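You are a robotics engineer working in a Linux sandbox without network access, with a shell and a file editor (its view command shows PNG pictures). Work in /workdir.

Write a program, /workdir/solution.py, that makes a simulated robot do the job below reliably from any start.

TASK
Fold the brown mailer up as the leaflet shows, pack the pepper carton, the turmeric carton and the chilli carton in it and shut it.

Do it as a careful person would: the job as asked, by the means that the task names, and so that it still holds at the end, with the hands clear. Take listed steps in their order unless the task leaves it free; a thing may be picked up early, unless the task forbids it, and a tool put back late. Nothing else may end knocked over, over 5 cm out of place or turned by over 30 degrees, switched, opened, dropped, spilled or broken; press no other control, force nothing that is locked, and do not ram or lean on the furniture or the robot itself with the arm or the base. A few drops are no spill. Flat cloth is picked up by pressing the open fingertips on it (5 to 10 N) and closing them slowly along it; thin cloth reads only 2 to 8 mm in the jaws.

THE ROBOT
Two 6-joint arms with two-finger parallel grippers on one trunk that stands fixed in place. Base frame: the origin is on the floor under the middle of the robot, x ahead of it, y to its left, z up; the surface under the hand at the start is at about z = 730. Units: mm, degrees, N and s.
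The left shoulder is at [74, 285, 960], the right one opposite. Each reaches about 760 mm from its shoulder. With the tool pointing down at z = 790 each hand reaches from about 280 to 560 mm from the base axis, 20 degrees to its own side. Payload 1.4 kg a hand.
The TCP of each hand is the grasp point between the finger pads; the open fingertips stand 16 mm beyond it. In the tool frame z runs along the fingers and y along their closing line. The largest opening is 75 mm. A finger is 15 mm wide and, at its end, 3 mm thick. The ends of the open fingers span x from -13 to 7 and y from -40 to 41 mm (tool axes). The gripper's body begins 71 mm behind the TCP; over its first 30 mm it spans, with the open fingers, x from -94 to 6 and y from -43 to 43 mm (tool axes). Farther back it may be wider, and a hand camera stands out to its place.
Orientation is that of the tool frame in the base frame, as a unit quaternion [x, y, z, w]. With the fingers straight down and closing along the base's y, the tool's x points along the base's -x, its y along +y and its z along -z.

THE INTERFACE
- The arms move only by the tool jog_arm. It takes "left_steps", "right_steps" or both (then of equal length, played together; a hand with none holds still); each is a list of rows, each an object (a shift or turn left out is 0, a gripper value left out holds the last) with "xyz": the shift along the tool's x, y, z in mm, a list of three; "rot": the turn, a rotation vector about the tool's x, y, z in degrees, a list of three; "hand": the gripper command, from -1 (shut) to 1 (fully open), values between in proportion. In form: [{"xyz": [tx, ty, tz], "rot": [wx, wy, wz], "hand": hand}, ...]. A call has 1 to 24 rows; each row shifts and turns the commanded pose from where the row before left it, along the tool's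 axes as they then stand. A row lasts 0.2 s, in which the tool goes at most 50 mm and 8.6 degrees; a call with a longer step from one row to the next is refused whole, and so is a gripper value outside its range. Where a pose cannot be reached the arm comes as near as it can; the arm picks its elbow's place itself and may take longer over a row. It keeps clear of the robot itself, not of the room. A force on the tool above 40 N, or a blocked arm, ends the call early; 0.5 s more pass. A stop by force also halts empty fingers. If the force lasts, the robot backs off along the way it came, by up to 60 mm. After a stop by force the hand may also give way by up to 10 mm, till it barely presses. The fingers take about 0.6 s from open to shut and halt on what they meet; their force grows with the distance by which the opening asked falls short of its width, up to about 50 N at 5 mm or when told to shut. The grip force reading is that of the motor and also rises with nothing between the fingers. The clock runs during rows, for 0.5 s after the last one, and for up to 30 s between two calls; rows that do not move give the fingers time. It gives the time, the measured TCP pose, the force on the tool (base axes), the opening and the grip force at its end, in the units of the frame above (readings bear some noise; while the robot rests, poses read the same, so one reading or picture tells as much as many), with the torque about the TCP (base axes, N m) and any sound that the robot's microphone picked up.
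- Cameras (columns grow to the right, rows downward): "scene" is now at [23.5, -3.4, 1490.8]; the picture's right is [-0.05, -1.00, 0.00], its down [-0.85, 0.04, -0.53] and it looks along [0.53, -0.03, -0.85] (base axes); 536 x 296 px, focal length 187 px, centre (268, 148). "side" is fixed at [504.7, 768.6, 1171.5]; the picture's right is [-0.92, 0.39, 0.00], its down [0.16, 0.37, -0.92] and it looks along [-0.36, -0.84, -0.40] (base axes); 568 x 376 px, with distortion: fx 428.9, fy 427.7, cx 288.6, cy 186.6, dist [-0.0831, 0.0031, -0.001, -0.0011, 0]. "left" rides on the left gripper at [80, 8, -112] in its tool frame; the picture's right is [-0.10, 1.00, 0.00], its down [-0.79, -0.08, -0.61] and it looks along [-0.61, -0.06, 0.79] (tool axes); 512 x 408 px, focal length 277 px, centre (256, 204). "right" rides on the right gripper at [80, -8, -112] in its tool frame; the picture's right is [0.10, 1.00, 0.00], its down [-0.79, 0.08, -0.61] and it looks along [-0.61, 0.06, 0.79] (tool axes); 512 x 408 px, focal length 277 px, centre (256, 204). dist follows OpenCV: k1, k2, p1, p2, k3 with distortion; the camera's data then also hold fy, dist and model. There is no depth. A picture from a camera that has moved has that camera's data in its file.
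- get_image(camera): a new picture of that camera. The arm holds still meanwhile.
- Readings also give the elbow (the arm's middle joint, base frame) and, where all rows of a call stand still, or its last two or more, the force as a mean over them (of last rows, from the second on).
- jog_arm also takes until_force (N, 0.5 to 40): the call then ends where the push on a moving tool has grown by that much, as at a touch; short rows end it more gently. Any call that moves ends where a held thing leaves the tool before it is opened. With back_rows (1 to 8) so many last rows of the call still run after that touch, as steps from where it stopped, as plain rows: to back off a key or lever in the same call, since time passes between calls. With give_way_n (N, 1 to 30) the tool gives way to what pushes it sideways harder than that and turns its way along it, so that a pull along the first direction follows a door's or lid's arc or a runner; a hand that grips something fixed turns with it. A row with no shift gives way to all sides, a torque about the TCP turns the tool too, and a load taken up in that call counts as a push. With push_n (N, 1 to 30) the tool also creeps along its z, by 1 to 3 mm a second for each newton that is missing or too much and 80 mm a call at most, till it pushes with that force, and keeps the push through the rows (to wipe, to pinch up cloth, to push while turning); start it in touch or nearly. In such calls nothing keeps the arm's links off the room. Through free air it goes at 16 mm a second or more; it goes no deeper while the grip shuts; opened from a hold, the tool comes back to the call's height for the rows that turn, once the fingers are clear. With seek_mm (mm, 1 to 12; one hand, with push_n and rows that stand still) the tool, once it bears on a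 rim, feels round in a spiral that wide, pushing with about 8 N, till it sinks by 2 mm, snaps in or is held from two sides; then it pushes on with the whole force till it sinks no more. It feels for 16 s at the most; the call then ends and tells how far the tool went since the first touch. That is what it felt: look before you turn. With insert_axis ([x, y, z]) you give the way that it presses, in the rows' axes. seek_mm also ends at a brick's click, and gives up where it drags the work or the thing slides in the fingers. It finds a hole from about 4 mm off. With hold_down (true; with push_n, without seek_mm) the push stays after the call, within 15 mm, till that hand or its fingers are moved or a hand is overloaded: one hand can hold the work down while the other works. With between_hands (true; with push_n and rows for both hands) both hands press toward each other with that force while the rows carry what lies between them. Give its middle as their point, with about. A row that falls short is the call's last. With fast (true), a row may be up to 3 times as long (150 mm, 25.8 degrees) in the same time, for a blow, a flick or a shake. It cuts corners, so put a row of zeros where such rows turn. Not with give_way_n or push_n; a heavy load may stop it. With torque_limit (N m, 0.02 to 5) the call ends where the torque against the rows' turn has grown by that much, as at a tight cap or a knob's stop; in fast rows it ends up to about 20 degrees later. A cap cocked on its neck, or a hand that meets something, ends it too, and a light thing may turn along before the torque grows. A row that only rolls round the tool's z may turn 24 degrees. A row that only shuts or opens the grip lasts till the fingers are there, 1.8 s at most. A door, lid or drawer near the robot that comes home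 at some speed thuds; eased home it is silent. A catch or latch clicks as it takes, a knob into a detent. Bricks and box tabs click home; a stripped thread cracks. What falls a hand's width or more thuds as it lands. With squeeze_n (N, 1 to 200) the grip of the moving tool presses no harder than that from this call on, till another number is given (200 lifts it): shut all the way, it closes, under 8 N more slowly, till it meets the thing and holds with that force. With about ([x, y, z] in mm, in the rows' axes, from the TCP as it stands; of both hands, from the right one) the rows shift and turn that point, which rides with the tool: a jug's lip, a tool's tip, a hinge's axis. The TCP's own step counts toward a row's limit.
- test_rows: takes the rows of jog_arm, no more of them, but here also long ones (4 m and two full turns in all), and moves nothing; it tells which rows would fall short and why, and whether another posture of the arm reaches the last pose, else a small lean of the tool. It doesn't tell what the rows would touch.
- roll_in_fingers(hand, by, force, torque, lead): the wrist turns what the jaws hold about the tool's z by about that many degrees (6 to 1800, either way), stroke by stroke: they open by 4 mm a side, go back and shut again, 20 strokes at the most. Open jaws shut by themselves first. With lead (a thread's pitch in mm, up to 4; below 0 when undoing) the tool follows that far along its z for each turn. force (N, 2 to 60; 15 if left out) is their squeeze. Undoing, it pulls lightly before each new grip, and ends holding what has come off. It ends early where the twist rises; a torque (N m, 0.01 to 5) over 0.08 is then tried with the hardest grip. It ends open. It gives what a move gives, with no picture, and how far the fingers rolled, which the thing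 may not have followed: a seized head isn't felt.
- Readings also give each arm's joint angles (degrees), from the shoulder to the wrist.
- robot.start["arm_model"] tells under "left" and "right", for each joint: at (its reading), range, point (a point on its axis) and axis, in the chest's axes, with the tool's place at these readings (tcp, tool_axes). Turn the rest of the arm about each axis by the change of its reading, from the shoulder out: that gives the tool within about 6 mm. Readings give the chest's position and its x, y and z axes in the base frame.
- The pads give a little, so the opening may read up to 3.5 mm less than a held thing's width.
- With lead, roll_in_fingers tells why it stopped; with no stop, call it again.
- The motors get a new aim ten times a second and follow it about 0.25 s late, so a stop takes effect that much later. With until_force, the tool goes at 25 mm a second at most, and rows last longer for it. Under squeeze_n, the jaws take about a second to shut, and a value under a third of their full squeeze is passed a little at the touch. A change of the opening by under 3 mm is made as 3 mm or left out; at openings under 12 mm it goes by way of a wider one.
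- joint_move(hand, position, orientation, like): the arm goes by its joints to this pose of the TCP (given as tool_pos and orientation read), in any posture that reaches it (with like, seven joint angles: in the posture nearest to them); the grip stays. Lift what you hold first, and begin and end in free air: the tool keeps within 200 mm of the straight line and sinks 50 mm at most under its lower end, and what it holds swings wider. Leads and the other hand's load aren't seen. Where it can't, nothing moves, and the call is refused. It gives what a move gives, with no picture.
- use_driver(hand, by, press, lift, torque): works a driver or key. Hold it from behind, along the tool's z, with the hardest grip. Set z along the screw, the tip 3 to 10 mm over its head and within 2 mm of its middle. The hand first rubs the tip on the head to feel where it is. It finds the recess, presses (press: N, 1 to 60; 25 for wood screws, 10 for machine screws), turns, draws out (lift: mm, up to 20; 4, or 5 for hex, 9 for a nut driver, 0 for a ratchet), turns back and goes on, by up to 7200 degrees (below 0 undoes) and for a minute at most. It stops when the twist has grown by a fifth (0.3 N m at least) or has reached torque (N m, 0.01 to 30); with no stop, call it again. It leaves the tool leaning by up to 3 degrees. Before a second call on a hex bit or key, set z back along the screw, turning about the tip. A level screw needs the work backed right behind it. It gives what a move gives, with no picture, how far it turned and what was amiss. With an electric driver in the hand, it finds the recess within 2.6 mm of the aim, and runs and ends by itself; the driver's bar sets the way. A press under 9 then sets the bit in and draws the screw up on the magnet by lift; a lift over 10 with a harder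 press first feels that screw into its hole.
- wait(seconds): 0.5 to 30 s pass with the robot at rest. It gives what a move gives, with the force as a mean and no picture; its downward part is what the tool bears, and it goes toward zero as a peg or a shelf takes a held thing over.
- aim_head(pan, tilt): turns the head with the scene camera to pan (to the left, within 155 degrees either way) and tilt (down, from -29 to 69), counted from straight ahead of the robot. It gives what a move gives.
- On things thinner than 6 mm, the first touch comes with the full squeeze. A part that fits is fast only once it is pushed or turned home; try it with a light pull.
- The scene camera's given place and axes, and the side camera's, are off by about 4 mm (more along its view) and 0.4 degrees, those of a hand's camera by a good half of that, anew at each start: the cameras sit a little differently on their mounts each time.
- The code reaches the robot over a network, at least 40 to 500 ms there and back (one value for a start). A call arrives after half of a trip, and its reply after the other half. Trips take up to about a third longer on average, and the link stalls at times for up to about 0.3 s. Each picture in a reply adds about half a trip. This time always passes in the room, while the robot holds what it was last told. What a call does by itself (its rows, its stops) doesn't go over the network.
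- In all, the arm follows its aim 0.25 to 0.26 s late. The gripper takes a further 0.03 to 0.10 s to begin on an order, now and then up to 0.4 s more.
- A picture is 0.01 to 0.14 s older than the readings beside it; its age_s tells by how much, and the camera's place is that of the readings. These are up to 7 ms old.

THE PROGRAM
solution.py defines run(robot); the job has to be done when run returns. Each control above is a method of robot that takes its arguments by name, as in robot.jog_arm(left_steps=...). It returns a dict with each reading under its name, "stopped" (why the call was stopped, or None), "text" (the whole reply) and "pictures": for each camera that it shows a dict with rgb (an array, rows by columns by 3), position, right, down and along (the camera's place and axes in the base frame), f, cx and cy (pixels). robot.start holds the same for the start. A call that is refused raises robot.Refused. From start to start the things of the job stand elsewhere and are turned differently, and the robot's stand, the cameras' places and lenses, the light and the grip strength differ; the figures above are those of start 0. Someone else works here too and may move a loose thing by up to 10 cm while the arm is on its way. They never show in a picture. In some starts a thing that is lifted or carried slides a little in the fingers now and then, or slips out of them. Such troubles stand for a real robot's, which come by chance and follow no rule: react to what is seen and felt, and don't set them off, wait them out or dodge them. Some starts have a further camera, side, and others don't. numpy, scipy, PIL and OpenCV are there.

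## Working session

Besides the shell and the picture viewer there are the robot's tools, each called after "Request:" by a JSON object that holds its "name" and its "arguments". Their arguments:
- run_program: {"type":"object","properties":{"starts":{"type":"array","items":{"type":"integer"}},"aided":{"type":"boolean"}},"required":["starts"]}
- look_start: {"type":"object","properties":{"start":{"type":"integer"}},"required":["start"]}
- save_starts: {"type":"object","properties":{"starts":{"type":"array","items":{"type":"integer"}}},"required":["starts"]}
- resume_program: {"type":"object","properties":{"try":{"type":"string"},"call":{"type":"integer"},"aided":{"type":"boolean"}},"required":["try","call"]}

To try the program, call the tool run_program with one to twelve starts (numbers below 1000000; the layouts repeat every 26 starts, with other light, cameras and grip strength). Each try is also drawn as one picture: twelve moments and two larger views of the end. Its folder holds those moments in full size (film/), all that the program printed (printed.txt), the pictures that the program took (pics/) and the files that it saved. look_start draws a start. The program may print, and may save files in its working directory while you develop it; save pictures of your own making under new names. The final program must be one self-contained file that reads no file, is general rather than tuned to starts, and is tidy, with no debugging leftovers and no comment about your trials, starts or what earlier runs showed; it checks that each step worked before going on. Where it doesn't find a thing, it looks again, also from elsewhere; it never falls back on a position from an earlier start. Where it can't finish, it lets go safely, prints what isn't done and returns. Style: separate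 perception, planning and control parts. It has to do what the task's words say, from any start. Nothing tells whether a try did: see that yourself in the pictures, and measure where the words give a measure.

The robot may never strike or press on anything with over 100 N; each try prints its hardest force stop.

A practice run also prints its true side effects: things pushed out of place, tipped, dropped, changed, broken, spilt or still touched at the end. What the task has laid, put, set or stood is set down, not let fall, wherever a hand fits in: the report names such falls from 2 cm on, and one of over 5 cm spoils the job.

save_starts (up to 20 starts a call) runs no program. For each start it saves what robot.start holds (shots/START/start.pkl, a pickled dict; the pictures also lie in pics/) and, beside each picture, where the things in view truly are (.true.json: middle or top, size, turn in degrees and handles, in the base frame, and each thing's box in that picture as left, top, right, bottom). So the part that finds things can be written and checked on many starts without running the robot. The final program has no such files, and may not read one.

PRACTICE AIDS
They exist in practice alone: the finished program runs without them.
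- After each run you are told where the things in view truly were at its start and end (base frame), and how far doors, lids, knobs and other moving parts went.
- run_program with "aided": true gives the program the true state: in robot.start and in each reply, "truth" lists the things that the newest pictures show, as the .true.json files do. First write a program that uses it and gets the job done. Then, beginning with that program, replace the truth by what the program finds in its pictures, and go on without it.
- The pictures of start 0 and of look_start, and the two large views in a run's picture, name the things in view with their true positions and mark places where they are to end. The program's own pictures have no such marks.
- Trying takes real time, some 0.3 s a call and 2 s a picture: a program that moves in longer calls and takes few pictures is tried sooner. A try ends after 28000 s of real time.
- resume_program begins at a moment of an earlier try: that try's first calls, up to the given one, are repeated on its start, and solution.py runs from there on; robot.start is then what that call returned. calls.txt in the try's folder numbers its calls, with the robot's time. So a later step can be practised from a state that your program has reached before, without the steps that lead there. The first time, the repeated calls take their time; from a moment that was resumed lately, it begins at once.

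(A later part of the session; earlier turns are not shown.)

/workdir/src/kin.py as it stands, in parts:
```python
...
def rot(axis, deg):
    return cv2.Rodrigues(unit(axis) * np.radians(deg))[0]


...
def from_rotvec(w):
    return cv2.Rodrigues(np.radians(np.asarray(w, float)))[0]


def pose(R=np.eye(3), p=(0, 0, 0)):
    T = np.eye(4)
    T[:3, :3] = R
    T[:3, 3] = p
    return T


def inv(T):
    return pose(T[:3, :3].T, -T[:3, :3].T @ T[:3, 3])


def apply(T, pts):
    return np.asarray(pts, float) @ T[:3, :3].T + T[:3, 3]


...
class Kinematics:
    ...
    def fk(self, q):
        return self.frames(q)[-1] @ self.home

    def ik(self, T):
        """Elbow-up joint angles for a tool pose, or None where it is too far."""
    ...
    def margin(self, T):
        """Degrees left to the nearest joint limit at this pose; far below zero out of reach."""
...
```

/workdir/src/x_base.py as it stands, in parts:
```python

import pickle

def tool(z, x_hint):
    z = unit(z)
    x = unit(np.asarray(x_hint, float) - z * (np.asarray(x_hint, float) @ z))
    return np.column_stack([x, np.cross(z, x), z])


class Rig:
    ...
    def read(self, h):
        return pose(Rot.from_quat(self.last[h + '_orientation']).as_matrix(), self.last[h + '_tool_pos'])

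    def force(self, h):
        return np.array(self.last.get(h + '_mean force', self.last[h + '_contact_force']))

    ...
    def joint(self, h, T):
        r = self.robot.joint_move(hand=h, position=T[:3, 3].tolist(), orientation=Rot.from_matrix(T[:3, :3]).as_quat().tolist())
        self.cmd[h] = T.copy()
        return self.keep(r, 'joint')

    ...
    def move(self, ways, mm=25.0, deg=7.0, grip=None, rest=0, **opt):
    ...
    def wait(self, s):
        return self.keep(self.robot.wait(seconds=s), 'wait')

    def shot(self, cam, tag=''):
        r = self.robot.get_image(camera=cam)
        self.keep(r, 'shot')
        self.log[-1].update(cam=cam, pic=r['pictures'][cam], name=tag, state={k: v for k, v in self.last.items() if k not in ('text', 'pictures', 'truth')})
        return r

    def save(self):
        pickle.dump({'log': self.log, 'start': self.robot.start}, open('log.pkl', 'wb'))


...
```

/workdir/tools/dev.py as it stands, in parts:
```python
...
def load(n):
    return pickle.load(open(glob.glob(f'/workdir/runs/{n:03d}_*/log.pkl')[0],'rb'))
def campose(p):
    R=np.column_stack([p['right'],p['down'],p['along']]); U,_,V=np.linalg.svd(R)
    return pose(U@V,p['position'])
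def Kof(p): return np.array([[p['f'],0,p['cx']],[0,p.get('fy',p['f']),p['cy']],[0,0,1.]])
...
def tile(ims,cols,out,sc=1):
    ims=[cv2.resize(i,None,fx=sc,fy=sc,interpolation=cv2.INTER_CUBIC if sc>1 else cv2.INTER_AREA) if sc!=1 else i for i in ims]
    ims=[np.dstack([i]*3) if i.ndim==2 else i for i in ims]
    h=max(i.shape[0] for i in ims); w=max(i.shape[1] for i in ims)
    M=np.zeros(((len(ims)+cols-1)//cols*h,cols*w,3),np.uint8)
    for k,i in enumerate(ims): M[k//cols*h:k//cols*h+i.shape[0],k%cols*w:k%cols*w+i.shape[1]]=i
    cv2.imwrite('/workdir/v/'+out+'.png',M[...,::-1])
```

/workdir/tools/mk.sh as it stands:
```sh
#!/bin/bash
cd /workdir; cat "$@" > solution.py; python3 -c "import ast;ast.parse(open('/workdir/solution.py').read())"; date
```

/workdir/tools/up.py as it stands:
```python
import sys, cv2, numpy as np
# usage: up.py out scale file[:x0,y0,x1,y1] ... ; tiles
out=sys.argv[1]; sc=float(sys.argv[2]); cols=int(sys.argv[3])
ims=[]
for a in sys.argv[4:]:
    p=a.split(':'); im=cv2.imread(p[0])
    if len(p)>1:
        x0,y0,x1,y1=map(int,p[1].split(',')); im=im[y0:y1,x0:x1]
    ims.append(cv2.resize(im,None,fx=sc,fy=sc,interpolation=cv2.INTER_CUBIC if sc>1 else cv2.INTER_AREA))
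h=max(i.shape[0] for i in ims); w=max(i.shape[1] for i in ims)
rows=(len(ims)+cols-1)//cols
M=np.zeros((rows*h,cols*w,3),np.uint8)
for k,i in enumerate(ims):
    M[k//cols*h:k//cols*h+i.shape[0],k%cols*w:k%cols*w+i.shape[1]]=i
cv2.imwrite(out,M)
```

```bash
cd /workdir/tools; python3 - <<'E'
from dev import *
L=load(4)
S=[e for e in L['log'] if e['tag']=='shot'][1:]
ims=[]
for h in ('left',):
  for lo,hi in ((74,80),(-1,2)):
    A=np.array([e['pic']['rgb'] for e in S if e['cam']==h and lo<e['state'][h+'_gripper_width']<hi]).astype(np.float32)
    print(h,len(A),[e['state'][h+'_gripper_width'] for e in S if e['cam']==h and lo<e['state'][h+'_gripper_width']<hi])
    m=A.mean(0); im=np.clip((m/255)**.5*330-40,0,255).astype(np.uint8)[140:408,40:490]
    im=cv2.resize(im,None,fx=3.5,fy=3.5,interpolation=cv2.INTER_CUBIC)
    for x in range(40,490,20):
        for y in range(140,408,20): cv2.circle(im,(int((x-40+.5)*3.5),int((y-140+.5)*3.5)),2 if (x%100 or y%100) else 4,(0,0,255),-1)
    ims.append(im)
tile(ims,1,'a')
E
```

```text
left 10 [74.6, 75.0, 75.0, 75.0, 74.3, 75.0, 75.0, 75.0, 75.0, 75.0]
left 17 [0.0, 0.0, 0.0, 0.0, 0.0, 0.0, 0.0, 0.0, 0.0, 0.0, 0.0, 0.0, 0.0, 0.0, 0.0, 0.0, 0.0]
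```

View /workdir/v/a.png

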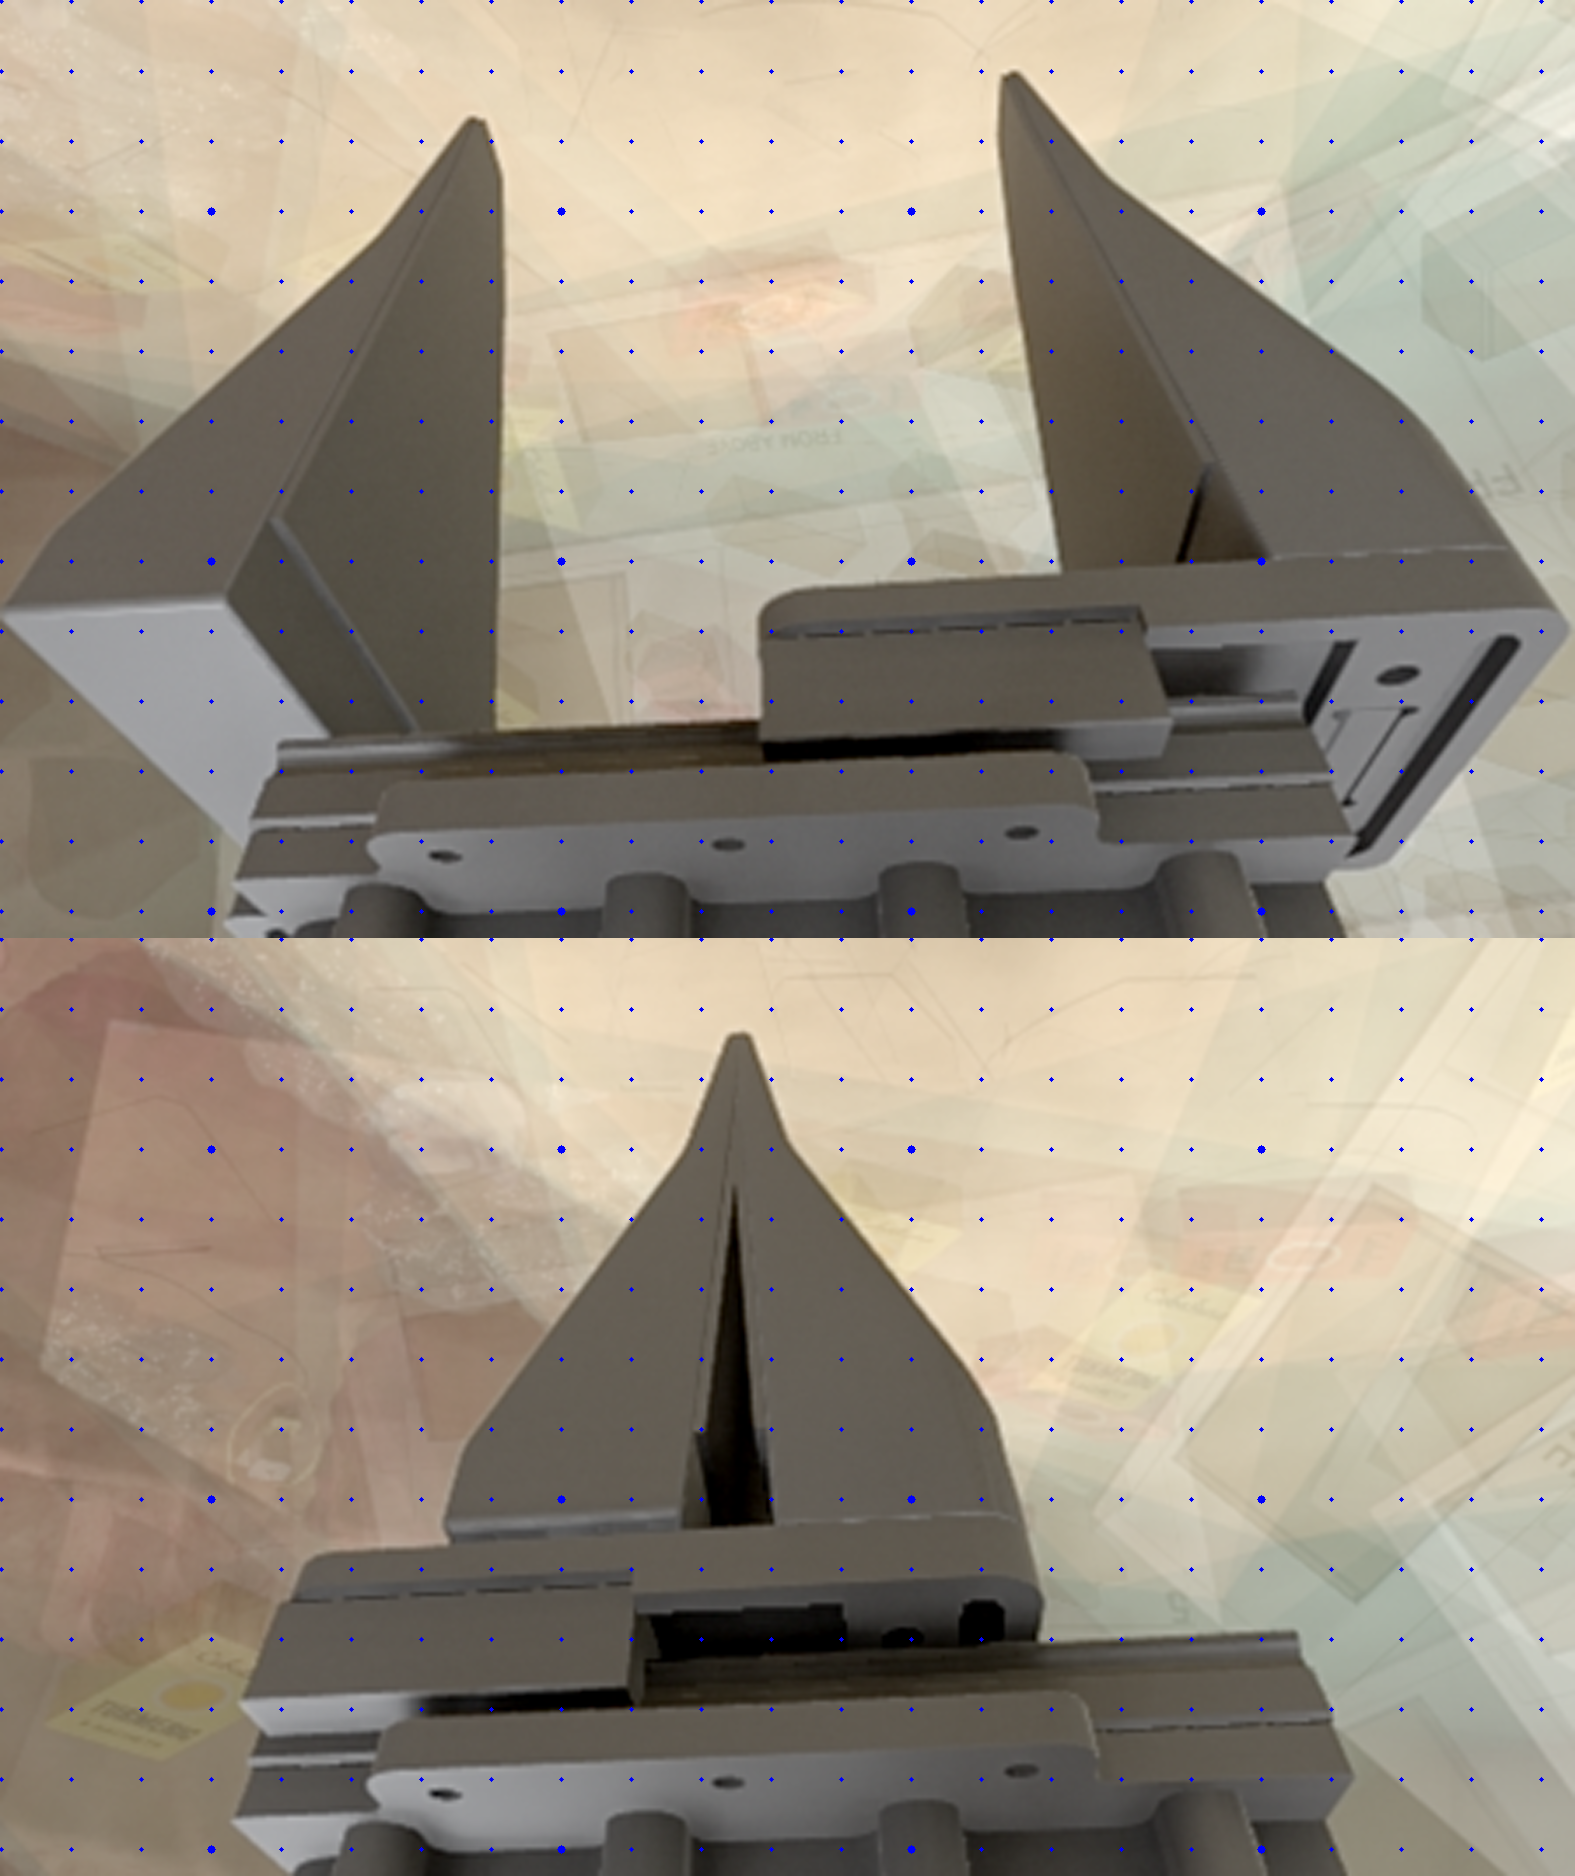

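```bash
cd /workdir/tools; python3 - <<'E'
from dev import *
R=np.column_stack([[-0.1,1,0],[-.79,-.08,-.61],[-.61,-.06,.79]]);
L=load(4); e=[e for e in L['log'] if e['tag']=='shot'][3]
T0=pose(Rot.from_quat(e['state']['left_orientation']).as_matrix(),e['state']['left_tool_pos']); E=inv(T0)@campose(e['pic'])
def ray(X,Y): return E[:3,:3]@[(X/3.5+39.5-255.5)/276.9,(Y/3.5+139.5-203.5)/276.9,1]
for n,a,b,s in [('tip',(475,118),(733,95),-1),('knee',(380,237),(688,214),-1),('knee2',(57,530),(465,510),-1),('base',(3,610),(447,589),-1),('inner',(225,598),(680,574),-1),('tip',(1012,72),(744,95),1),('knee',(1107,175),(788,202),1),('knee2',(1410,410),(990,460),1)]:
    ra,rb=ray(*a),ray(*b); t=np.linalg.lstsq(np.column_stack([ra,-rb]),np.array([0,s*37.5,0]),rcond=None)[0]
    print(n,(E[:3,3]+rb*t[1]).round(1))
print(e['pic']['f'])
# platform
st=pickle.load(open('../shots/0/start.pkl','rb'))
def r(p,x,y):
    K=Kof(p); d=cv2.undistortPoints(np.array([[[x,y]]],float),K,np.array(p.get('dist',[0,0,0,0,0]),float))[0,0]
    C=campose(p); return C[:3,3],C[:3,:3]@[*d,1]
o,d=r(st['pictures']['side'],(1600-909)/1.6,435/1.6)
o2,d2=r(st['pictures']['scene'],260/1.6,354/1.6)
for z in (820,840,860,880,900): print(z,o+d*(z-o[2])/d[2],o2+d2*(z-o2[2])/d2[2])
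o,d=r(st['pictures']['side'],(1593-909)/1.6,503/1.6); print([ (o+d*(z-o[2])/d[2]).round() for z in (760,780,800,820)])
for e in L['log']:
    if e.get('stopped'): print(e['left_tool_pos'],e['left_orientation'])
E
```

```text
tip [10.2 -3.1 10.5]
knee [ 11.1  -7.9 -18.1]
knee2 [ 10.5 -25.6 -57.9]
base [ 11.5 -24.8 -66.2]
inner [ 11.2  -6.  -65.9]
tip [10.5 -1.5  9.8]
knee [ 10.6   3.9 -16.6]
knee2 [  6.7  21.  -53.2]
276.9
820 [118.85 385.82 820.  ] [166.26 348.78 820.  ]
840 [140.81 407.6  840.  ] [162.01 338.28 840.  ]
860 [162.76 429.38 860.  ] [157.75 327.78 860.  ]
880 [184.71 451.16 880.  ] [153.49 317.28 880.  ]
900 [206.67 472.94 900.  ] [149.24 306.78 900.  ]
[array([130., 403., 760.]), array([148., 421., 780.]), array([167., 438., 800.]), array([185., 456., 820.])]
[237.4, 48.5, 845.6] [0.756, 0.562, 0.161, 0.295]
```

```bash
cd /workdir; cat > src/x_cal1.py <<'E'

CAL = {'left': ([-0.13, 0.64, -0.32, 2.27, 0.74, -3.17], [0.35, -0.25, 0.13], [10.4, -2.19, 0.33]),
       'right': ([-0.37, 2.29, -0.03, 1.31, -3.17, -2.6], [-0.01, -2.23, -0.36], [5.12, -7.22, -2.37])}


class XRig(Rig):
    def __init__(self, robot):
        super().__init__(robot)
        self.B = {h: pose(np.eye(3), k.base) @ pose(from_rotvec(CAL[h][1]), CAL[h][2]) @ pose(np.eye(3), -k.base) for h, k in self.kin.items()}
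        self.things = {}
        self.M = None
        self.see(robot.start)

    def see(self, r):
        for t in r.get('truth', []):
            self.things[t['name']] = t
        t = self.things['brown mailer']
        self.M = pose(rot(Z, t['yaw']), t['centre'])

    def keep(self, r, tag):
        self.see(r)
        return super().keep(r, tag)

    def to_cmd(self, h, T):
        q = self.kin[h].ik(inv(self.B[h]) @ T)
        C = self.kin[h].fk(q - CAL[h][0])
        if self.kin[h].margin(C) < 0: print('LIMIT', h, q.round(0))
        return C

    def true(self, h):
        return self.B[h] @ self.kin[h].fk(self.kin[h].ik(self.read(h)) + CAL[h][0])

    def at(self, h, p, R, pt, F=None):
        F = self.F if F is None else F
        return self.to_cmd(h, F @ pose(R, np.asarray(p, float) - R @ pt))

    def say(self, tag, h=None, pt=None):
        ang = {''.join(w[0] for w in n.split()[2:]) + ('g' if 'wing' in n else ''): round(t['now']) for n, t in self.things.items() if 'now' in t and abs(t['now']) > 0.6}
        t = self.things['brown mailer']
        s = f"{self.last['time']:.0f} {tag} M{t['centre']} {t['yaw']} t{t['tilt']} {ang}"
        if h:
            s += f" tip{apply(inv(self.F) @ self.true(h), pt).round(1)} F{(self.F[:3, :3].T @ self.force(h)).round(1)}"
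        snd = [k for k in self.last if 'sound' in k or 'heard' in k]
        print(s, *[self.last[k] for k in snd])
E
cat > src/e2.py <<'E'

def run(robot):
    g = XRig(robot)
    g.F = g.M.copy()
    park = {'left': pose(tool(-Z, -X), [250, 380, 1000]), 'right': pose(tool(-Z, -X), [250, -400, 1000])}
    for h in park:
        g.joint(h, park[h])
    g.shot('scene'); print(len(g.things), list(g.things))
    RL = tool(rot(Y, -20) @ -Z, -X); pl = np.array([7, 0, 16.])
    g.joint('left', g.at('left', [-50, 0, 70], RL, pl))
    g.move({'left': g.at('left', [-50, 0, 15], RL, pl)}, rest=2); g.say('L', 'left', pl)
    for z in [10, 7, 4, 1, -2, -5, -8, -11, -14]:
        g.move({'left': g.at('left', [-50, 0, z], RL, pl)}, rest=2); g.say(f'L{z}', 'left', pl)
        if g.force('left')[2] > 14: break
    RR = tool(rot(X, 20) @ -Z, X)
    s = -np.sign(RR[1, 1]); pr = np.array([0, s * 38.5, 16.])
    g.joint('right', g.at('right', [45, -106, 60], RR, pr))
    g.move({'right': g.at('right', [45, -106, 12], RR, pr)}, rest=2); g.say('R', 'right', pr)
    g.shot('right')
    for z in [8, 5, 2, -1, -4, -7]:
        g.move({'right': g.at('right', [45, -106, z], RR, pr)}, rest=2); g.say(f'R{z}', 'right', pr)
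        if g.force('right')[2] > 5: break
    g.shot('right'); g.shot('side')
    for v in [-102, -98, -94, -90]:
        g.move({'right': g.at('right', [45, v, z], RR, pr)}, mm=2, rest=2); g.say(f'Rv{v}', 'right', pr)
    for zz in [2, 6, 10, 14]:
        g.move({'right': g.at('right', [45, -89, z + zz], RR, pr)}, mm=2, rest=2); g.say(f'Rz{zz}', 'right', pr)
    g.shot('side')
    g.save()
E
tools/mk.sh src/kin.py src/x_base.py src/x_cal1.py src/e2.py
```

```text
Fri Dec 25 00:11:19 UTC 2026
```

Request:
{"name": "run_program", "arguments": {"starts": [1], "aided": true}}

```text
start 1: the program crashed; ended at 17 s after 13 calls; force stops 0; side effects: parcel is still touched; picture: runs/005_start1/film.png
truly, at the start (base frame, mm): brown mailer middle [401.0, 5.0, 741.0], turned -45.0 degrees; pepper carton middle [256.0, 248.0, 748.0], turned -132.0 degrees; brown mailer inside top [404.0, 8.0, 742.0], turned -45.0 degrees; turmeric carton middle [552.0, -187.0, 748.0], turned -11.0 degrees; chilli carton middle [677.0, -146.0, 748.0], turned -64.0 degrees; brown mailer front wall middle [350.0, -46.0, 741.0], turned to 0.0 degrees (shut 90.0, open 0.0); brown mailer right front ear middle [424.0, -117.0, 741.0], turned to -0.0 degrees (shut 90.0, open 0.0); brown mailer left inner wall middle [282.0, 124.0, 741.0], turned to -0.0 degrees (shut 90.0, open 0.0); brown mailer left wall top middle [302.0, 104.0, 741.0], turned to -0.0 degrees (shut 90.0, open 0.0); brown mailer left outer wall middle [322.0, 84.0, 741.0], turned to 0.0 degrees (shut 90.0, open 0.0); brown mailer left back ear middle [378.0, 128.0, 741.0], turned to 0.0 degrees (shut 90.0, open 0.0); brown mailer left front ear middle [278.0, 28.0, 741.0], turned to -0.0 degrees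 (shut 90.0, open 0.0); brown mailer left lid wing middle [434.0, 175.0, 741.0], turned to 0.0 degrees (shut 90.0, open 0.0); brown mailer right outer wall middle [480.0, -74.0, 741.0], turned to 0.0 degrees (shut 90.0, open 0.0); brown mailer right wall top middle [500.0, -94.0, 741.0], turned to -0.0 degrees (shut 90.0, open 0.0); brown mailer back wall middle [452.0, 56.0, 741.0], turned to -0.0 degrees (shut 90.0, open 0.0)
truly, at the end (base frame, mm): brown mailer middle [401.0, 5.0, 741.0], turned -45.0 degrees; pepper carton middle [256.0, 248.0, 748.0], turned -132.0 degrees; brown mailer inside top [404.0, 8.0, 742.0], turned -45.0 degrees; turmeric carton middle [552.0, -187.0, 748.0], turned -11.0 degrees; chilli carton middle [677.0, -146.0, 748.0], turned -64.0 degrees; brown mailer left outer wall middle [322.0, 84.0, 741.0], turned to 0.0 degrees (shut 90.0, open 0.0); brown mailer left front ear middle [278.0, 28.0, 741.0], turned to 0.0 degrees (shut 90.0, open 0.0); brown mailer front wall middle [350.0, -46.0, 741.0], turned to 0.0 degrees (shut 90.0, open 0.0); sample parcel work board middle [449.0, 53.0, 735.0], turned -45.0 degrees; brown mailer left back ear middle [378.0, 127.0, 741.0], turned to 0.0 degrees (shut 90.0, open 0.0); brown mailer left wall top middle [302.0, 104.0, 741.0], turned to -0.0 degrees (shut 90.0, open 0.0); brown mailer back wall middle [452.0, 56.0, 741.0], turned to -0.0 degrees (shut 90.0, open 0.0); brown mailer left inner wall middle [282.0, 124.0, 741.0], turned to -0.0 degrees (shut 90.0, open 0.0); brown mailer left lid wing middle [434.0, 175.0, 741.0], turned to 0.0 degrees (shut 90.0, open 0.0); brown mailer lid middle [502.0, 106.0, 741.0], turned to -0.0 degrees (shut 90.0, open 0.0); brown mailer right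 outer wall middle [480.0, -74.0, 741.0], turned to 0.0 degrees (shut 90.0, open 0.0)
truly, parts that move: brown mailer front wall turns from 90 (shut) to 0 (open) degrees: 0 at the start, 0 to 0 on the way, 0 at the end; brown mailer right front ear turns from 90 (shut) to 0 (open) degrees: -0 at the start, -0 to -0 on the way, -0 at the end; brown mailer left inner wall turns from 90 (shut) to 0 (open) degrees: -0 at the start, -0 to -0 on the way, -0 at the end; brown mailer left wall top turns from 90 (shut) to 0 (open) degrees: -0 at the start, -0 to -0 on the way, -0 at the end; brown mailer left outer wall turns from 90 (shut) to 0 (open) degrees: 0 at the start, 0 to 0 on the way, 0 at the end; brown mailer left back ear turns from 90 (shut) to 0 (open) degrees: 0 at the start, 0 to 0 on the way, 0 at the end; brown mailer left front ear turns from 90 (shut) to 0 (open) degrees: -0 at the start, -0 to -0 on the way, 0 at the end; brown mailer left lid wing turns from 90 (shut) to 0 (open) degrees: 0 at the start, 0 to 0 on the way, 0 at the end
20 ['brown mailer', 'pepper carton', 'brown mailer inside', 'turmeric carton', 'chilli carton', 'brown mailer front wall', 'brown mailer right front ear', 'brown mailer left inner wall', 'brown mailer left wall top', 'brown mailer left outer wall', 'brown mailer left back ear', 'brown mailer left front ear', 'brown mailer left lid wing', 'brown mailer right outer wall', 'brown mailer right wall top', 'brown mailer back wall', 'brown mailer right inner wall', 'sample parcel work board', 'brown mailer right back ear', 'kitchen scale']
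7 L M[401.0, 5.0, 741.0] -45.0 t0 {} tip[-49.2   0.2  17. ] F[-1.1 -0.4  1.4]
8 L10 M[401.0, 5.0, 741.0] -45.0 t0 {} tip[-49.8   0.4  12.2] F[-0.2 -0.2  1.7]
10 L7 M[401.0, 5.0, 741.0] -45.0 t0 {} tip[-50.4   0.2   8.5] F[0.1 0.  0.7]
11 L4 M[401.0, 5.0, 741.0] -45.0 t0 {} tip[-51.   -0.2   5.5] F[-0.5 -0.4  1.2]
13 L1 M[401.0, 5.0, 741.0] -45.0 t0 {} tip[-50.6   0.6   2.6] F[-2.1 -0.4  1.4]
14 L-2 M[401.0, 5.0, 741.0] -45.0 t0 {} tip[-50.6   0.1   0.6] F[-1.2 -0.3  5. ]
16 L-5 M[401.0, 5.0, 741.0] -45.0 t0 {} tip[-50.7  -0.8  -0.6] F[-3.4  0.8 12.4]
17 L-8 M[401.0, 5.0, 741.0] -45.0 t0 {} tip[-51.1  -0.1  -1.3] F[-4.7  0.3 18.8]
Traceback (most recent call last):
  File "solution.py", line 263, in run
    g.joint('right', g.at('right', [45, -106, 60], RR, pr))
    ~~~~~~~^^^^^^^^^^^^^^^^^^^^^^^^^^^^^^^^^^^^^^^^^^^^^^^^
  File "solution.py", line 150, in joint
    r = self.robot.joint_move(hand=h, position=T[:3, 3].tolist(), orientation=Rot.from_matrix(T[:3, :3]).as_quat().tolist())
Refused: it found no way there; nothing moved
```

```bash
cd /workdir; d=$(ls -d runs/* | tail -1); cat $d/printed.txt | cut -c1-200; tail -1 $d/calls.txt; python3 tools/up.py v/a.png 1.5 2 $(ls $d/pics/*.png | tail -4)
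```

```text
20 ['brown mailer', 'pepper carton', 'brown mailer inside', 'turmeric carton', 'chilli carton', 'brown mailer front wall', 'brown mailer right front ear', 'brown mailer left inner wall', 'brown mailer
7 L M[401.0, 5.0, 741.0] -45.0 t0 {} tip[-49.2   0.2  17. ] F[-1.1 -0.4  1.4]
8 L10 M[401.0, 5.0, 741.0] -45.0 t0 {} tip[-49.8   0.4  12.2] F[-0.2 -0.2  1.7]
10 L7 M[401.0, 5.0, 741.0] -45.0 t0 {} tip[-50.4   0.2   8.5] F[0.1 0.  0.7]
11 L4 M[401.0, 5.0, 741.0] -45.0 t0 {} tip[-51.   -0.2   5.5] F[-0.5 -0.4  1.2]
13 L1 M[401.0, 5.0, 741.0] -45.0 t0 {} tip[-50.6   0.6   2.6] F[-2.1 -0.4  1.4]
14 L-2 M[401.0, 5.0, 741.0] -45.0 t0 {} tip[-50.6   0.1   0.6] F[-1.2 -0.3  5. ]
16 L-5 M[401.0, 5.0, 741.0] -45.0 t0 {} tip[-50.7  -0.8  -0.6] F[-3.4  0.8 12.4]
17 L-8 M[401.0, 5.0, 741.0] -45.0 t0 {} tip[-51.1  -0.1  -1.3] F[-4.7  0.3 18.8]
Traceback (most recent call last):
  File "solution.py", line 263, in run
    g.joint('right', g.at('right', [45, -106, 60], RR, pr))
    ~~~~~~~^^^^^^^^^^^^^^^^^^^^^^^^^^^^^^^^^^^^^^^^^^^^^^^^
  File "solution.py", line 150, in joint
    r = self.robot.joint_move(hand=h, position=T[:3, 3].tolist(), orientation=Rot.from_matrix(T[:3, :3]).as_quat().tolist())
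Refused: it found no way there; nothing moved
12 17.0 s jog_arm
```

View /workdir/v/a.png

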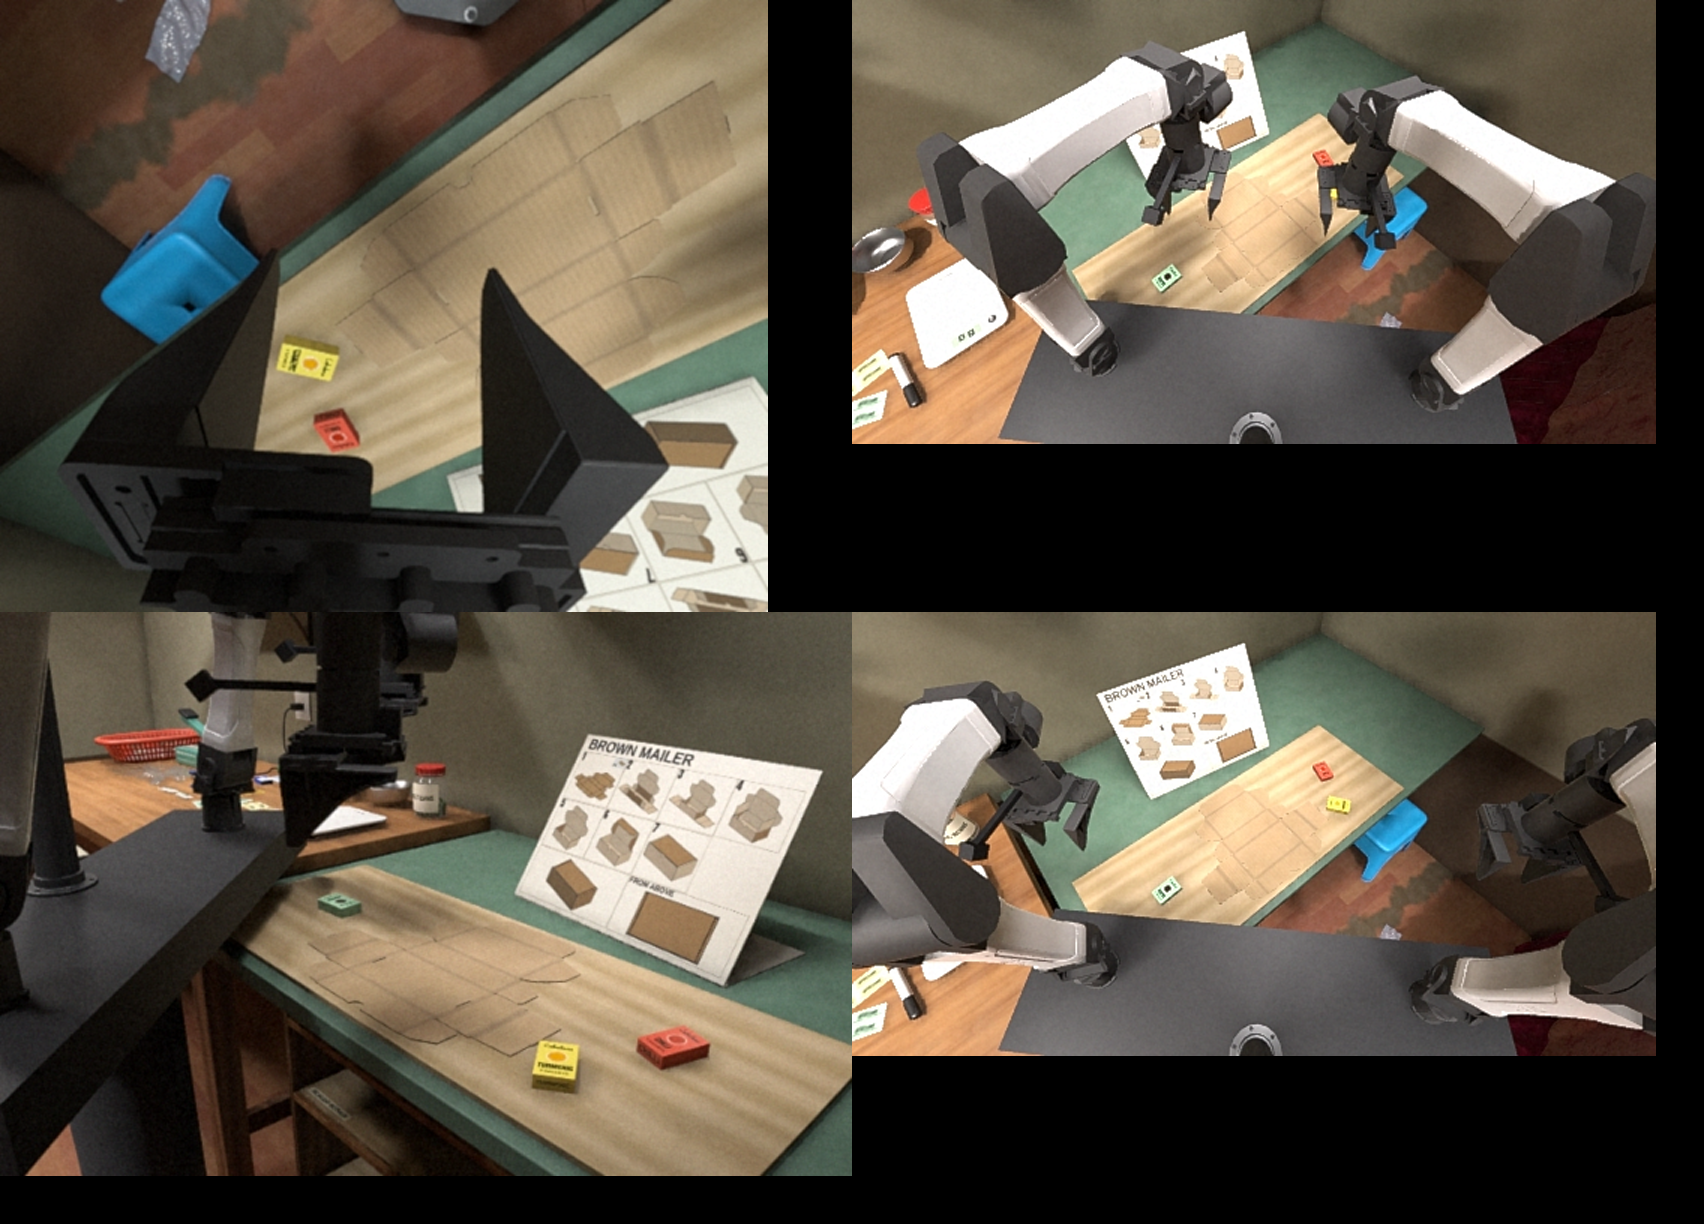

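```bash
cd /workdir; cat > src/e2.py <<'E'

def run(robot):
    g = XRig(robot)
    g.F = g.M.copy()
    RL = tool(rot(Y, -25) @ -Z, -X); pl = np.array([7, 0, 16.])
    g.joint('left', g.at('left', [-60, 0, 70], RL, pl))
    g.move({'left': [g.at('left', [-60, 0, z], RL, pl) for z in (8, 2, -6)]}, rest=2); g.say('L', 'left', pl)
    RR = tool(rot(X, 20) @ -Z, -X)
    s = -np.sign(RR[1, 1]); pr = np.array([0, s * 38.5, 16.])
    A = lambda v, z, R=RR: g.at('right', [50, v, z], R, pr)
    g.joint('right', A(-106, 60))
    g.move({'right': A(-106, 10)}, rest=2); g.say('R', 'right', pr)
    g.shot('right')
    for z in [5, 2, -1, -4, -7]:
        g.move({'right': A(-106, z)}, rest=2); g.say(f'R{z}', 'right', pr)
        if g.force('right')[2] > 4: break
    g.shot('side')
    for v in [-101, -97, -93]:
        g.move({'right': A(v, z)}, mm=2, rest=2); g.say(f'Rv{v}', 'right', pr)
    for zz in [2, 5, 9, 14]:
        g.move({'right': A(-92, z + zz)}, mm=2, rest=2); g.say(f'Rz{zz}', 'right', pr)
    g.shot('side')
    if g.things['brown mailer front wall']['now'] > 3:
        arc = lambda a, r=42: A(-46 - r * np.cos(np.radians(a)), r * np.sin(np.radians(a)))
        a0 = 12
        for a in (45, 70, 90, 110):
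            g.move({'right': [arc(b) for b in np.arange(a0, a + 1, 5)]}, rest=2); g.say(f'arc{a}', 'right', pr)
            if a >= 90: g.shot('side')
            g.move({'right': [arc(b) for b in np.arange(a, 9, -10)]}, rest=2); g.say(f'back', 'right', pr)
        g.wait(5); g.say('w5'); g.wait(10); g.say('w15')
    g.save()
E
tools/mk.sh src/kin.py src/x_base.py src/x_cal1.py src/e2.py; cat > tools/last.sh <<'E'
#!/bin/bash
# prints the last run's output and tiles its last n pictures
cd /workdir; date; d=$(ls -d runs/* | tail -1); echo $d; [ -n "$4" ] && cut -c1-220 $d/printed.txt | tail -$4; tail -1 $d/calls.txt; python3 tools/up.py v/a.png ${2:-1.2} ${3:-3} $(ls $d/pics/*.png | grep -v /000_ | tail -${1:-6})
E
chmod +x tools/last.sh
```

```text
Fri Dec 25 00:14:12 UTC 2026
```

Request:
{"name": "run_program", "arguments": {"starts": [1], "aided": true}}

```text
start 1: the program ran to its end; ended at 26 s after 18 calls; force stops 0; side effects: parcel is still touched; picture: runs/006_start1/film.png
truly, at the start (base frame, mm): brown mailer middle [401.0, 5.0, 741.0], turned -45.0 degrees; pepper carton middle [256.0, 248.0, 748.0], turned -132.0 degrees; brown mailer inside top [404.0, 8.0, 742.0], turned -45.0 degrees; turmeric carton middle [552.0, -187.0, 748.0], turned -11.0 degrees; chilli carton middle [677.0, -146.0, 748.0], turned -64.0 degrees; brown mailer front wall middle [350.0, -46.0, 741.0], turned to 0.0 degrees (shut 90.0, open 0.0); brown mailer right front ear middle [424.0, -117.0, 741.0], turned to -0.0 degrees (shut 90.0, open 0.0); brown mailer left inner wall middle [282.0, 124.0, 741.0], turned to -0.0 degrees (shut 90.0, open 0.0); brown mailer left wall top middle [302.0, 104.0, 741.0], turned to -0.0 degrees (shut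 90.0, open 0.0); brown mailer left outer wall middle [322.0, 84.0, 741.0], turned to 0.0 degrees (shut 90.0, open 0.0); brown mailer left back ear middle [378.0, 128.0, 741.0], turned to 0.0 degrees (shut 90.0, open 0.0); brown mailer left front ear middle [278.0, 28.0, 741.0], turned to -0.0 degrees (shut 90.0, open 0.0); brown mailer left lid wing middle [434.0, 175.0, 741.0], turned to 0.0 degrees (shut 90.0, open 0.0); brown mailer right outer wall middle [480.0, -74.0, 741.0], turned to 0.0 degrees (shut 90.0, open 0.0); brown mailer right wall top middle [500.0, -94.0, 741.0], turned to -0.0 degrees (shut 90.0, open 0.0); brown mailer back wall middle [452.0, 56.0, 741.0], turned to -0.0 degrees (shut 90.0, open 0.0)
truly, at the end (base frame, mm): brown mailer middle [402.0, 5.0, 741.0], turned -45.0 degrees; pepper carton middle [256.0, 248.0, 748.0], turned -132.0 degrees; brown mailer inside top [404.0, 7.0, 742.0], turned -45.0 degrees; turmeric carton middle [552.0, -187.0, 748.0], turned -11.0 degrees; chilli carton middle [677.0, -146.0, 748.0], turned -64.0 degrees; brown mailer left outer wall middle [322.0, 84.0, 741.0], turned to 0.0 degrees (shut 90.0, open 0.0); brown mailer front wall middle [351.0, -46.0, 741.0], turned to 0.1 degrees (shut 90.0, open 0.0); brown mailer right front ear middle [425.0, -118.0, 741.0], turned to 0.0 degrees (shut 90.0, open 0.0); brown mailer left wall top middle [302.0, 104.0, 741.0], turned to -0.0 degrees (shut 90.0, open 0.0); brown mailer left front ear middle [279.0, 28.0, 741.0], turned to 0.0 degrees (shut 90.0, open 0.0); brown mailer left back ear middle [378.0, 127.0, 741.0], turned to 0.0 degrees (shut 90.0, open 0.0); brown mailer right outer wall middle [481.0, -75.0, 741.0], turned to 0.0 degrees (shut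 90.0, open 0.0); sample parcel work board middle [449.0, 53.0, 735.0], turned -45.0 degrees; brown mailer back wall middle [453.0, 56.0, 741.0], turned to 0.0 degrees (shut 90.0, open 0.0); brown mailer left inner wall middle [283.0, 123.0, 741.0], turned to -0.0 degrees (shut 90.0, open 0.0); brown mailer right wall top middle [501.0, -95.0, 741.0], turned to -0.0 degrees (shut 90.0, open 0.0)
truly, parts that move: brown mailer front wall turns from 90 (shut) to 0 (open) degrees: 0 at the start, 0 to 0.1 on the way, 0.1 at the end; brown mailer right front ear turns from 90 (shut) to 0 (open) degrees: -0 at the start, -0 to -0 on the way, 0 at the end; brown mailer left inner wall turns from 90 (shut) to 0 (open) degrees: -0 at the start, -0 to -0 on the way, -0 at the end; brown mailer left wall top turns from 90 (shut) to 0 (open) degrees: -0 at the start, -0 to -0 on the way, -0 at the end; brown mailer left outer wall turns from 90 (shut) to 0 (open) degrees: 0 at the start, 0 to 0 on the way, 0 at the end; brown mailer left back ear turns from 90 (shut) to 0 (open) degrees: 0 at the start, 0 to 0 on the way, 0 at the end; brown mailer left front ear turns from 90 (shut) to 0 (open) degrees: -0 at the start, -0 to -0 on the way, 0 at the end; brown mailer left lid wing turns from 90 (shut) to 0 (open) degrees: 0 at the start, 0 to 0 on the way, 0 at the end
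4 L M[401.0, 5.0, 741.0] -45.0 t0 {} tip[-60.3   0.6  -0.9] F[-4.3 -0.2 15.2]
6 R M[401.0, 5.0, 741.0] -45.0 t0 {} tip[  51.4 -105.7   12.2] F[0.1 0.1 1.3]
8 R5 M[401.0, 5.0, 741.0] -45.0 t0 {} tip[  51.6 -106.     7.3] F[-0.6  0.4  1.4]
10 R2 M[401.0, 5.0, 741.0] -45.0 t0 {} tip[  50.9 -106.8    3.3] F[-0.4  0.2  1.5]
11 R-1 M[401.0, 5.0, 741.0] -45.0 t0 {} tip[ 5.080e+01 -1.065e+02  1.000e-01] F[-0.9 -1.6  1.2]
13 R-4 M[401.0, 5.0, 741.0] -45.0 t0 {} tip[  50.8 -106.7   -1.4] F[ 0.4 -0.9  6. ]
15 Rv-101 M[401.0, 5.0, 741.0] -45.0 t0 {} tip[  49.4 -105.9   -1.9] F[ 0.2 -5.5  8.6]
17 Rv-97 M[401.0, 5.0, 741.0] -45.0 t0 {} tip[  49.1 -105.6   -2.1] F[ 2.4 -6.7 12.6]
19 Rv-93 M[401.0, 5.0, 741.0] -45.0 t0 {} tip[  48.8 -105.2   -2.5] F[ 2.2 -8.3 15.5]
20 Rz2 M[401.0, 5.0, 741.0] -45.0 t0 {} tip[  48.7 -103.5   -1.9] F[ 2.1 -4.5  9.1]
22 Rz5 M[402.0, 5.0, 741.0] -45.0 t0 {} tip[  49.  -100.3   -1. ] F[-0.2 -2.7  1. ]
24 Rz9 M[402.0, 5.0, 741.0] -45.0 t0 {} tip[ 51.  -93.8   3.2] F[ 0.5  0.8 -1.2]
25 Rz14 M[402.0, 5.0, 741.0] -45.0 t0 {} tip[ 51.8 -91.9   8.7] F[ 0.5  1.2 -1.9]
```

```bash
cd /workdir; tools/last.sh 6 1.1 3 40
```

```text
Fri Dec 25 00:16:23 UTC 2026
runs/006_start1
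4 L M[401.0, 5.0, 741.0] -45.0 t0 {} tip[-60.3   0.6  -0.9] F[-4.3 -0.2 15.2]
6 R M[401.0, 5.0, 741.0] -45.0 t0 {} tip[  51.4 -105.7   12.2] F[0.1 0.1 1.3]
8 R5 M[401.0, 5.0, 741.0] -45.0 t0 {} tip[  51.6 -106.     7.3] F[-0.6  0.4  1.4]
10 R2 M[401.0, 5.0, 741.0] -45.0 t0 {} tip[  50.9 -106.8    3.3] F[-0.4  0.2  1.5]
11 R-1 M[401.0, 5.0, 741.0] -45.0 t0 {} tip[ 5.080e+01 -1.065e+02  1.000e-01] F[-0.9 -1.6  1.2]
13 R-4 M[401.0, 5.0, 741.0] -45.0 t0 {} tip[  50.8 -106.7   -1.4] F[ 0.4 -0.9  6. ]
15 Rv-101 M[401.0, 5.0, 741.0] -45.0 t0 {} tip[  49.4 -105.9   -1.9] F[ 0.2 -5.5  8.6]
17 Rv-97 M[401.0, 5.0, 741.0] -45.0 t0 {} tip[  49.1 -105.6   -2.1] F[ 2.4 -6.7 12.6]
19 Rv-93 M[401.0, 5.0, 741.0] -45.0 t0 {} tip[  48.8 -105.2   -2.5] F[ 2.2 -8.3 15.5]
20 Rz2 M[401.0, 5.0, 741.0] -45.0 t0 {} tip[  48.7 -103.5   -1.9] F[ 2.1 -4.5  9.1]
22 Rz5 M[402.0, 5.0, 741.0] -45.0 t0 {} tip[  49.  -100.3   -1. ] F[-0.2 -2.7  1. ]
24 Rz9 M[402.0, 5.0, 741.0] -45.0 t0 {} tip[ 51.  -93.8   3.2] F[ 0.5  0.8 -1.2]
25 Rz14 M[402.0, 5.0, 741.0] -45.0 t0 {} tip[ 51.8 -91.9   8.7] F[ 0.5  1.2 -1.9]
18 25.6 s get_image
```

View /workdir/v/a.png

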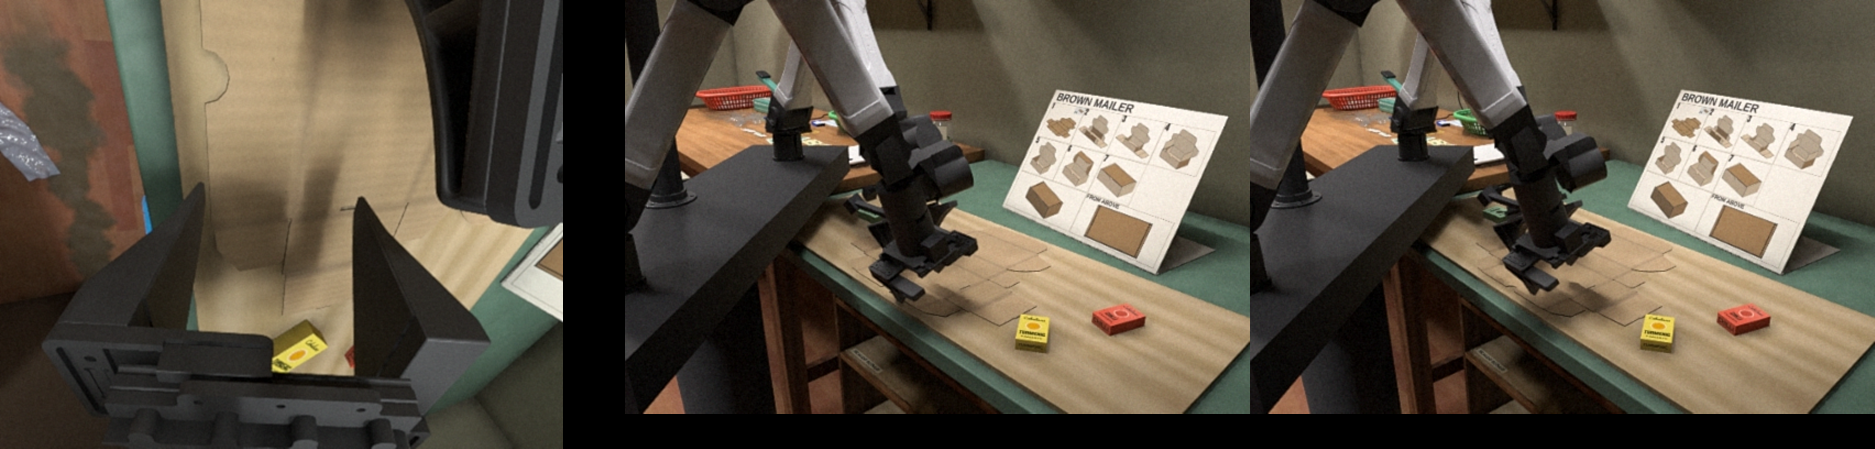

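```bash
cd /workdir; sed -i "s/round(t\['now'\]) for n/round(t['now'], 1) for n/; s/abs(t\['now'\]) > 0.6/abs(t['now']) > 0.25/" src/x_cal1.py; sed -i 's/^import pickle/import pickle\nnp.set_printoptions(suppress=True, precision=1, linewidth=160)/' src/x_base.py; cat > src/e2.py <<'E'

def run(robot):
    g = XRig(robot)
    g.F = g.M.copy()
    RL = tool(rot(Y, -25) @ -Z, -X); pl = np.array([7, 0, 16.])
    g.joint('left', g.at('left', [-60, 0, 70], RL, pl))
    g.move({'left': [g.at('left', [-60, 0, z], RL, pl) for z in (8, 2, -6)]}, rest=2); g.say('L', 'left', pl)
    fw = lambda: g.things['brown mailer front wall']['now']
    first = True
    ok = []
    for tilt, over in [(6, 8), (12, 8), (6, 14), (25, 10)]:
        RR = tool(rot(X, tilt) @ -Z, -X)
        s = -np.sign(RR[1, 1]); pr = np.array([0, s * 37.5, 16.])
        A = lambda v, z, R=RR: g.at('right', [62, v, z], R, pr)
        if first: g.joint('right', A(-104, 60)); g.shot('right')
        first = False
        g.move({'right': [A(-104, 14), A(-104, 4)]}, rest=1)
        for z in [0, -1, -2, -3, -4, -5, -6, -7]:
            g.move({'right': A(-104, z)}, rest=2)
            if g.force('right')[2] > 3.5: break
        g.say(f'tilt{tilt} R{z}', 'right', pr)
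        z += 1
        for k in (0.5, 1):
            g.move({'right': A(-104 + (6 + over) * k, z + k * over * tilt / 60)}, mm=2, rest=2); g.say(f' Rv', 'right', pr)
        z += over * tilt / 60
        for zz in [1.5, 3, 5, 8, 12]:
            g.move({'right': A(-98 + over, z + zz)}, mm=1, rest=2); g.say(f' Rz{zz}', 'right', pr)
        if fw() > 4:
            ok.append((tilt, over))
            g.shot('side')
            g.move({'right': A(-108, z + 12)}, mm=3, rest=2); g.say('released', 'right', pr)
            if fw() > 1.5: break
        g.move({'right': A(-106, 16)})
    print('ok', ok)
    g.move({'right': A(-135, 30)})
    g.move({'left': g.at('left', [-60, 0, -3], RL, pl)})
    for v in (-15, -30, -40):
        g.move({'left': g.at('left', [-60, v, -3], RL, pl)}, mm=3, rest=2); g.say('drag', 'left', pl)
    g.move({'left': g.at('left', [-60, -36, -6], RL, pl)}, mm=3, rest=2); g.say('drag', 'left', pl)
    g.F = g.M.copy()
    RR = tool(rot(X, 35) @ -Z, -X)
    A = lambda v, z, R=RR: g.at('right', [62, v, z], R, pr)
    g.move({'right': [A(-112, 20), A(-112, -6), A(-92, -6)]}, mm=8, rest=2); g.say('under', 'right', pr)
    g.shot('side')
    arc = lambda a, r=42: A(-46 - r * np.cos(np.radians(a)), r * np.sin(np.radians(a)))
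    for a in (20, 45, 70, 90, 110):
        g.move({'right': [arc(b) for b in np.arange(0, a + 1, 5)]}, rest=2); g.say(f'arc{a}', 'right', pr)
        if a >= 90: g.shot('side')
        g.move({'right': [arc(b) for b in np.arange(a, -6, -5)]}, rest=2); g.say(f'back', 'right', pr)
    g.wait(5); g.say('w5'); g.wait(10); g.say('w15')
    g.save()
E
tools/mk.sh src/kin.py src/x_base.py src/x_cal1.py src/e2.py
```

```text
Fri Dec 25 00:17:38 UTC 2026
```

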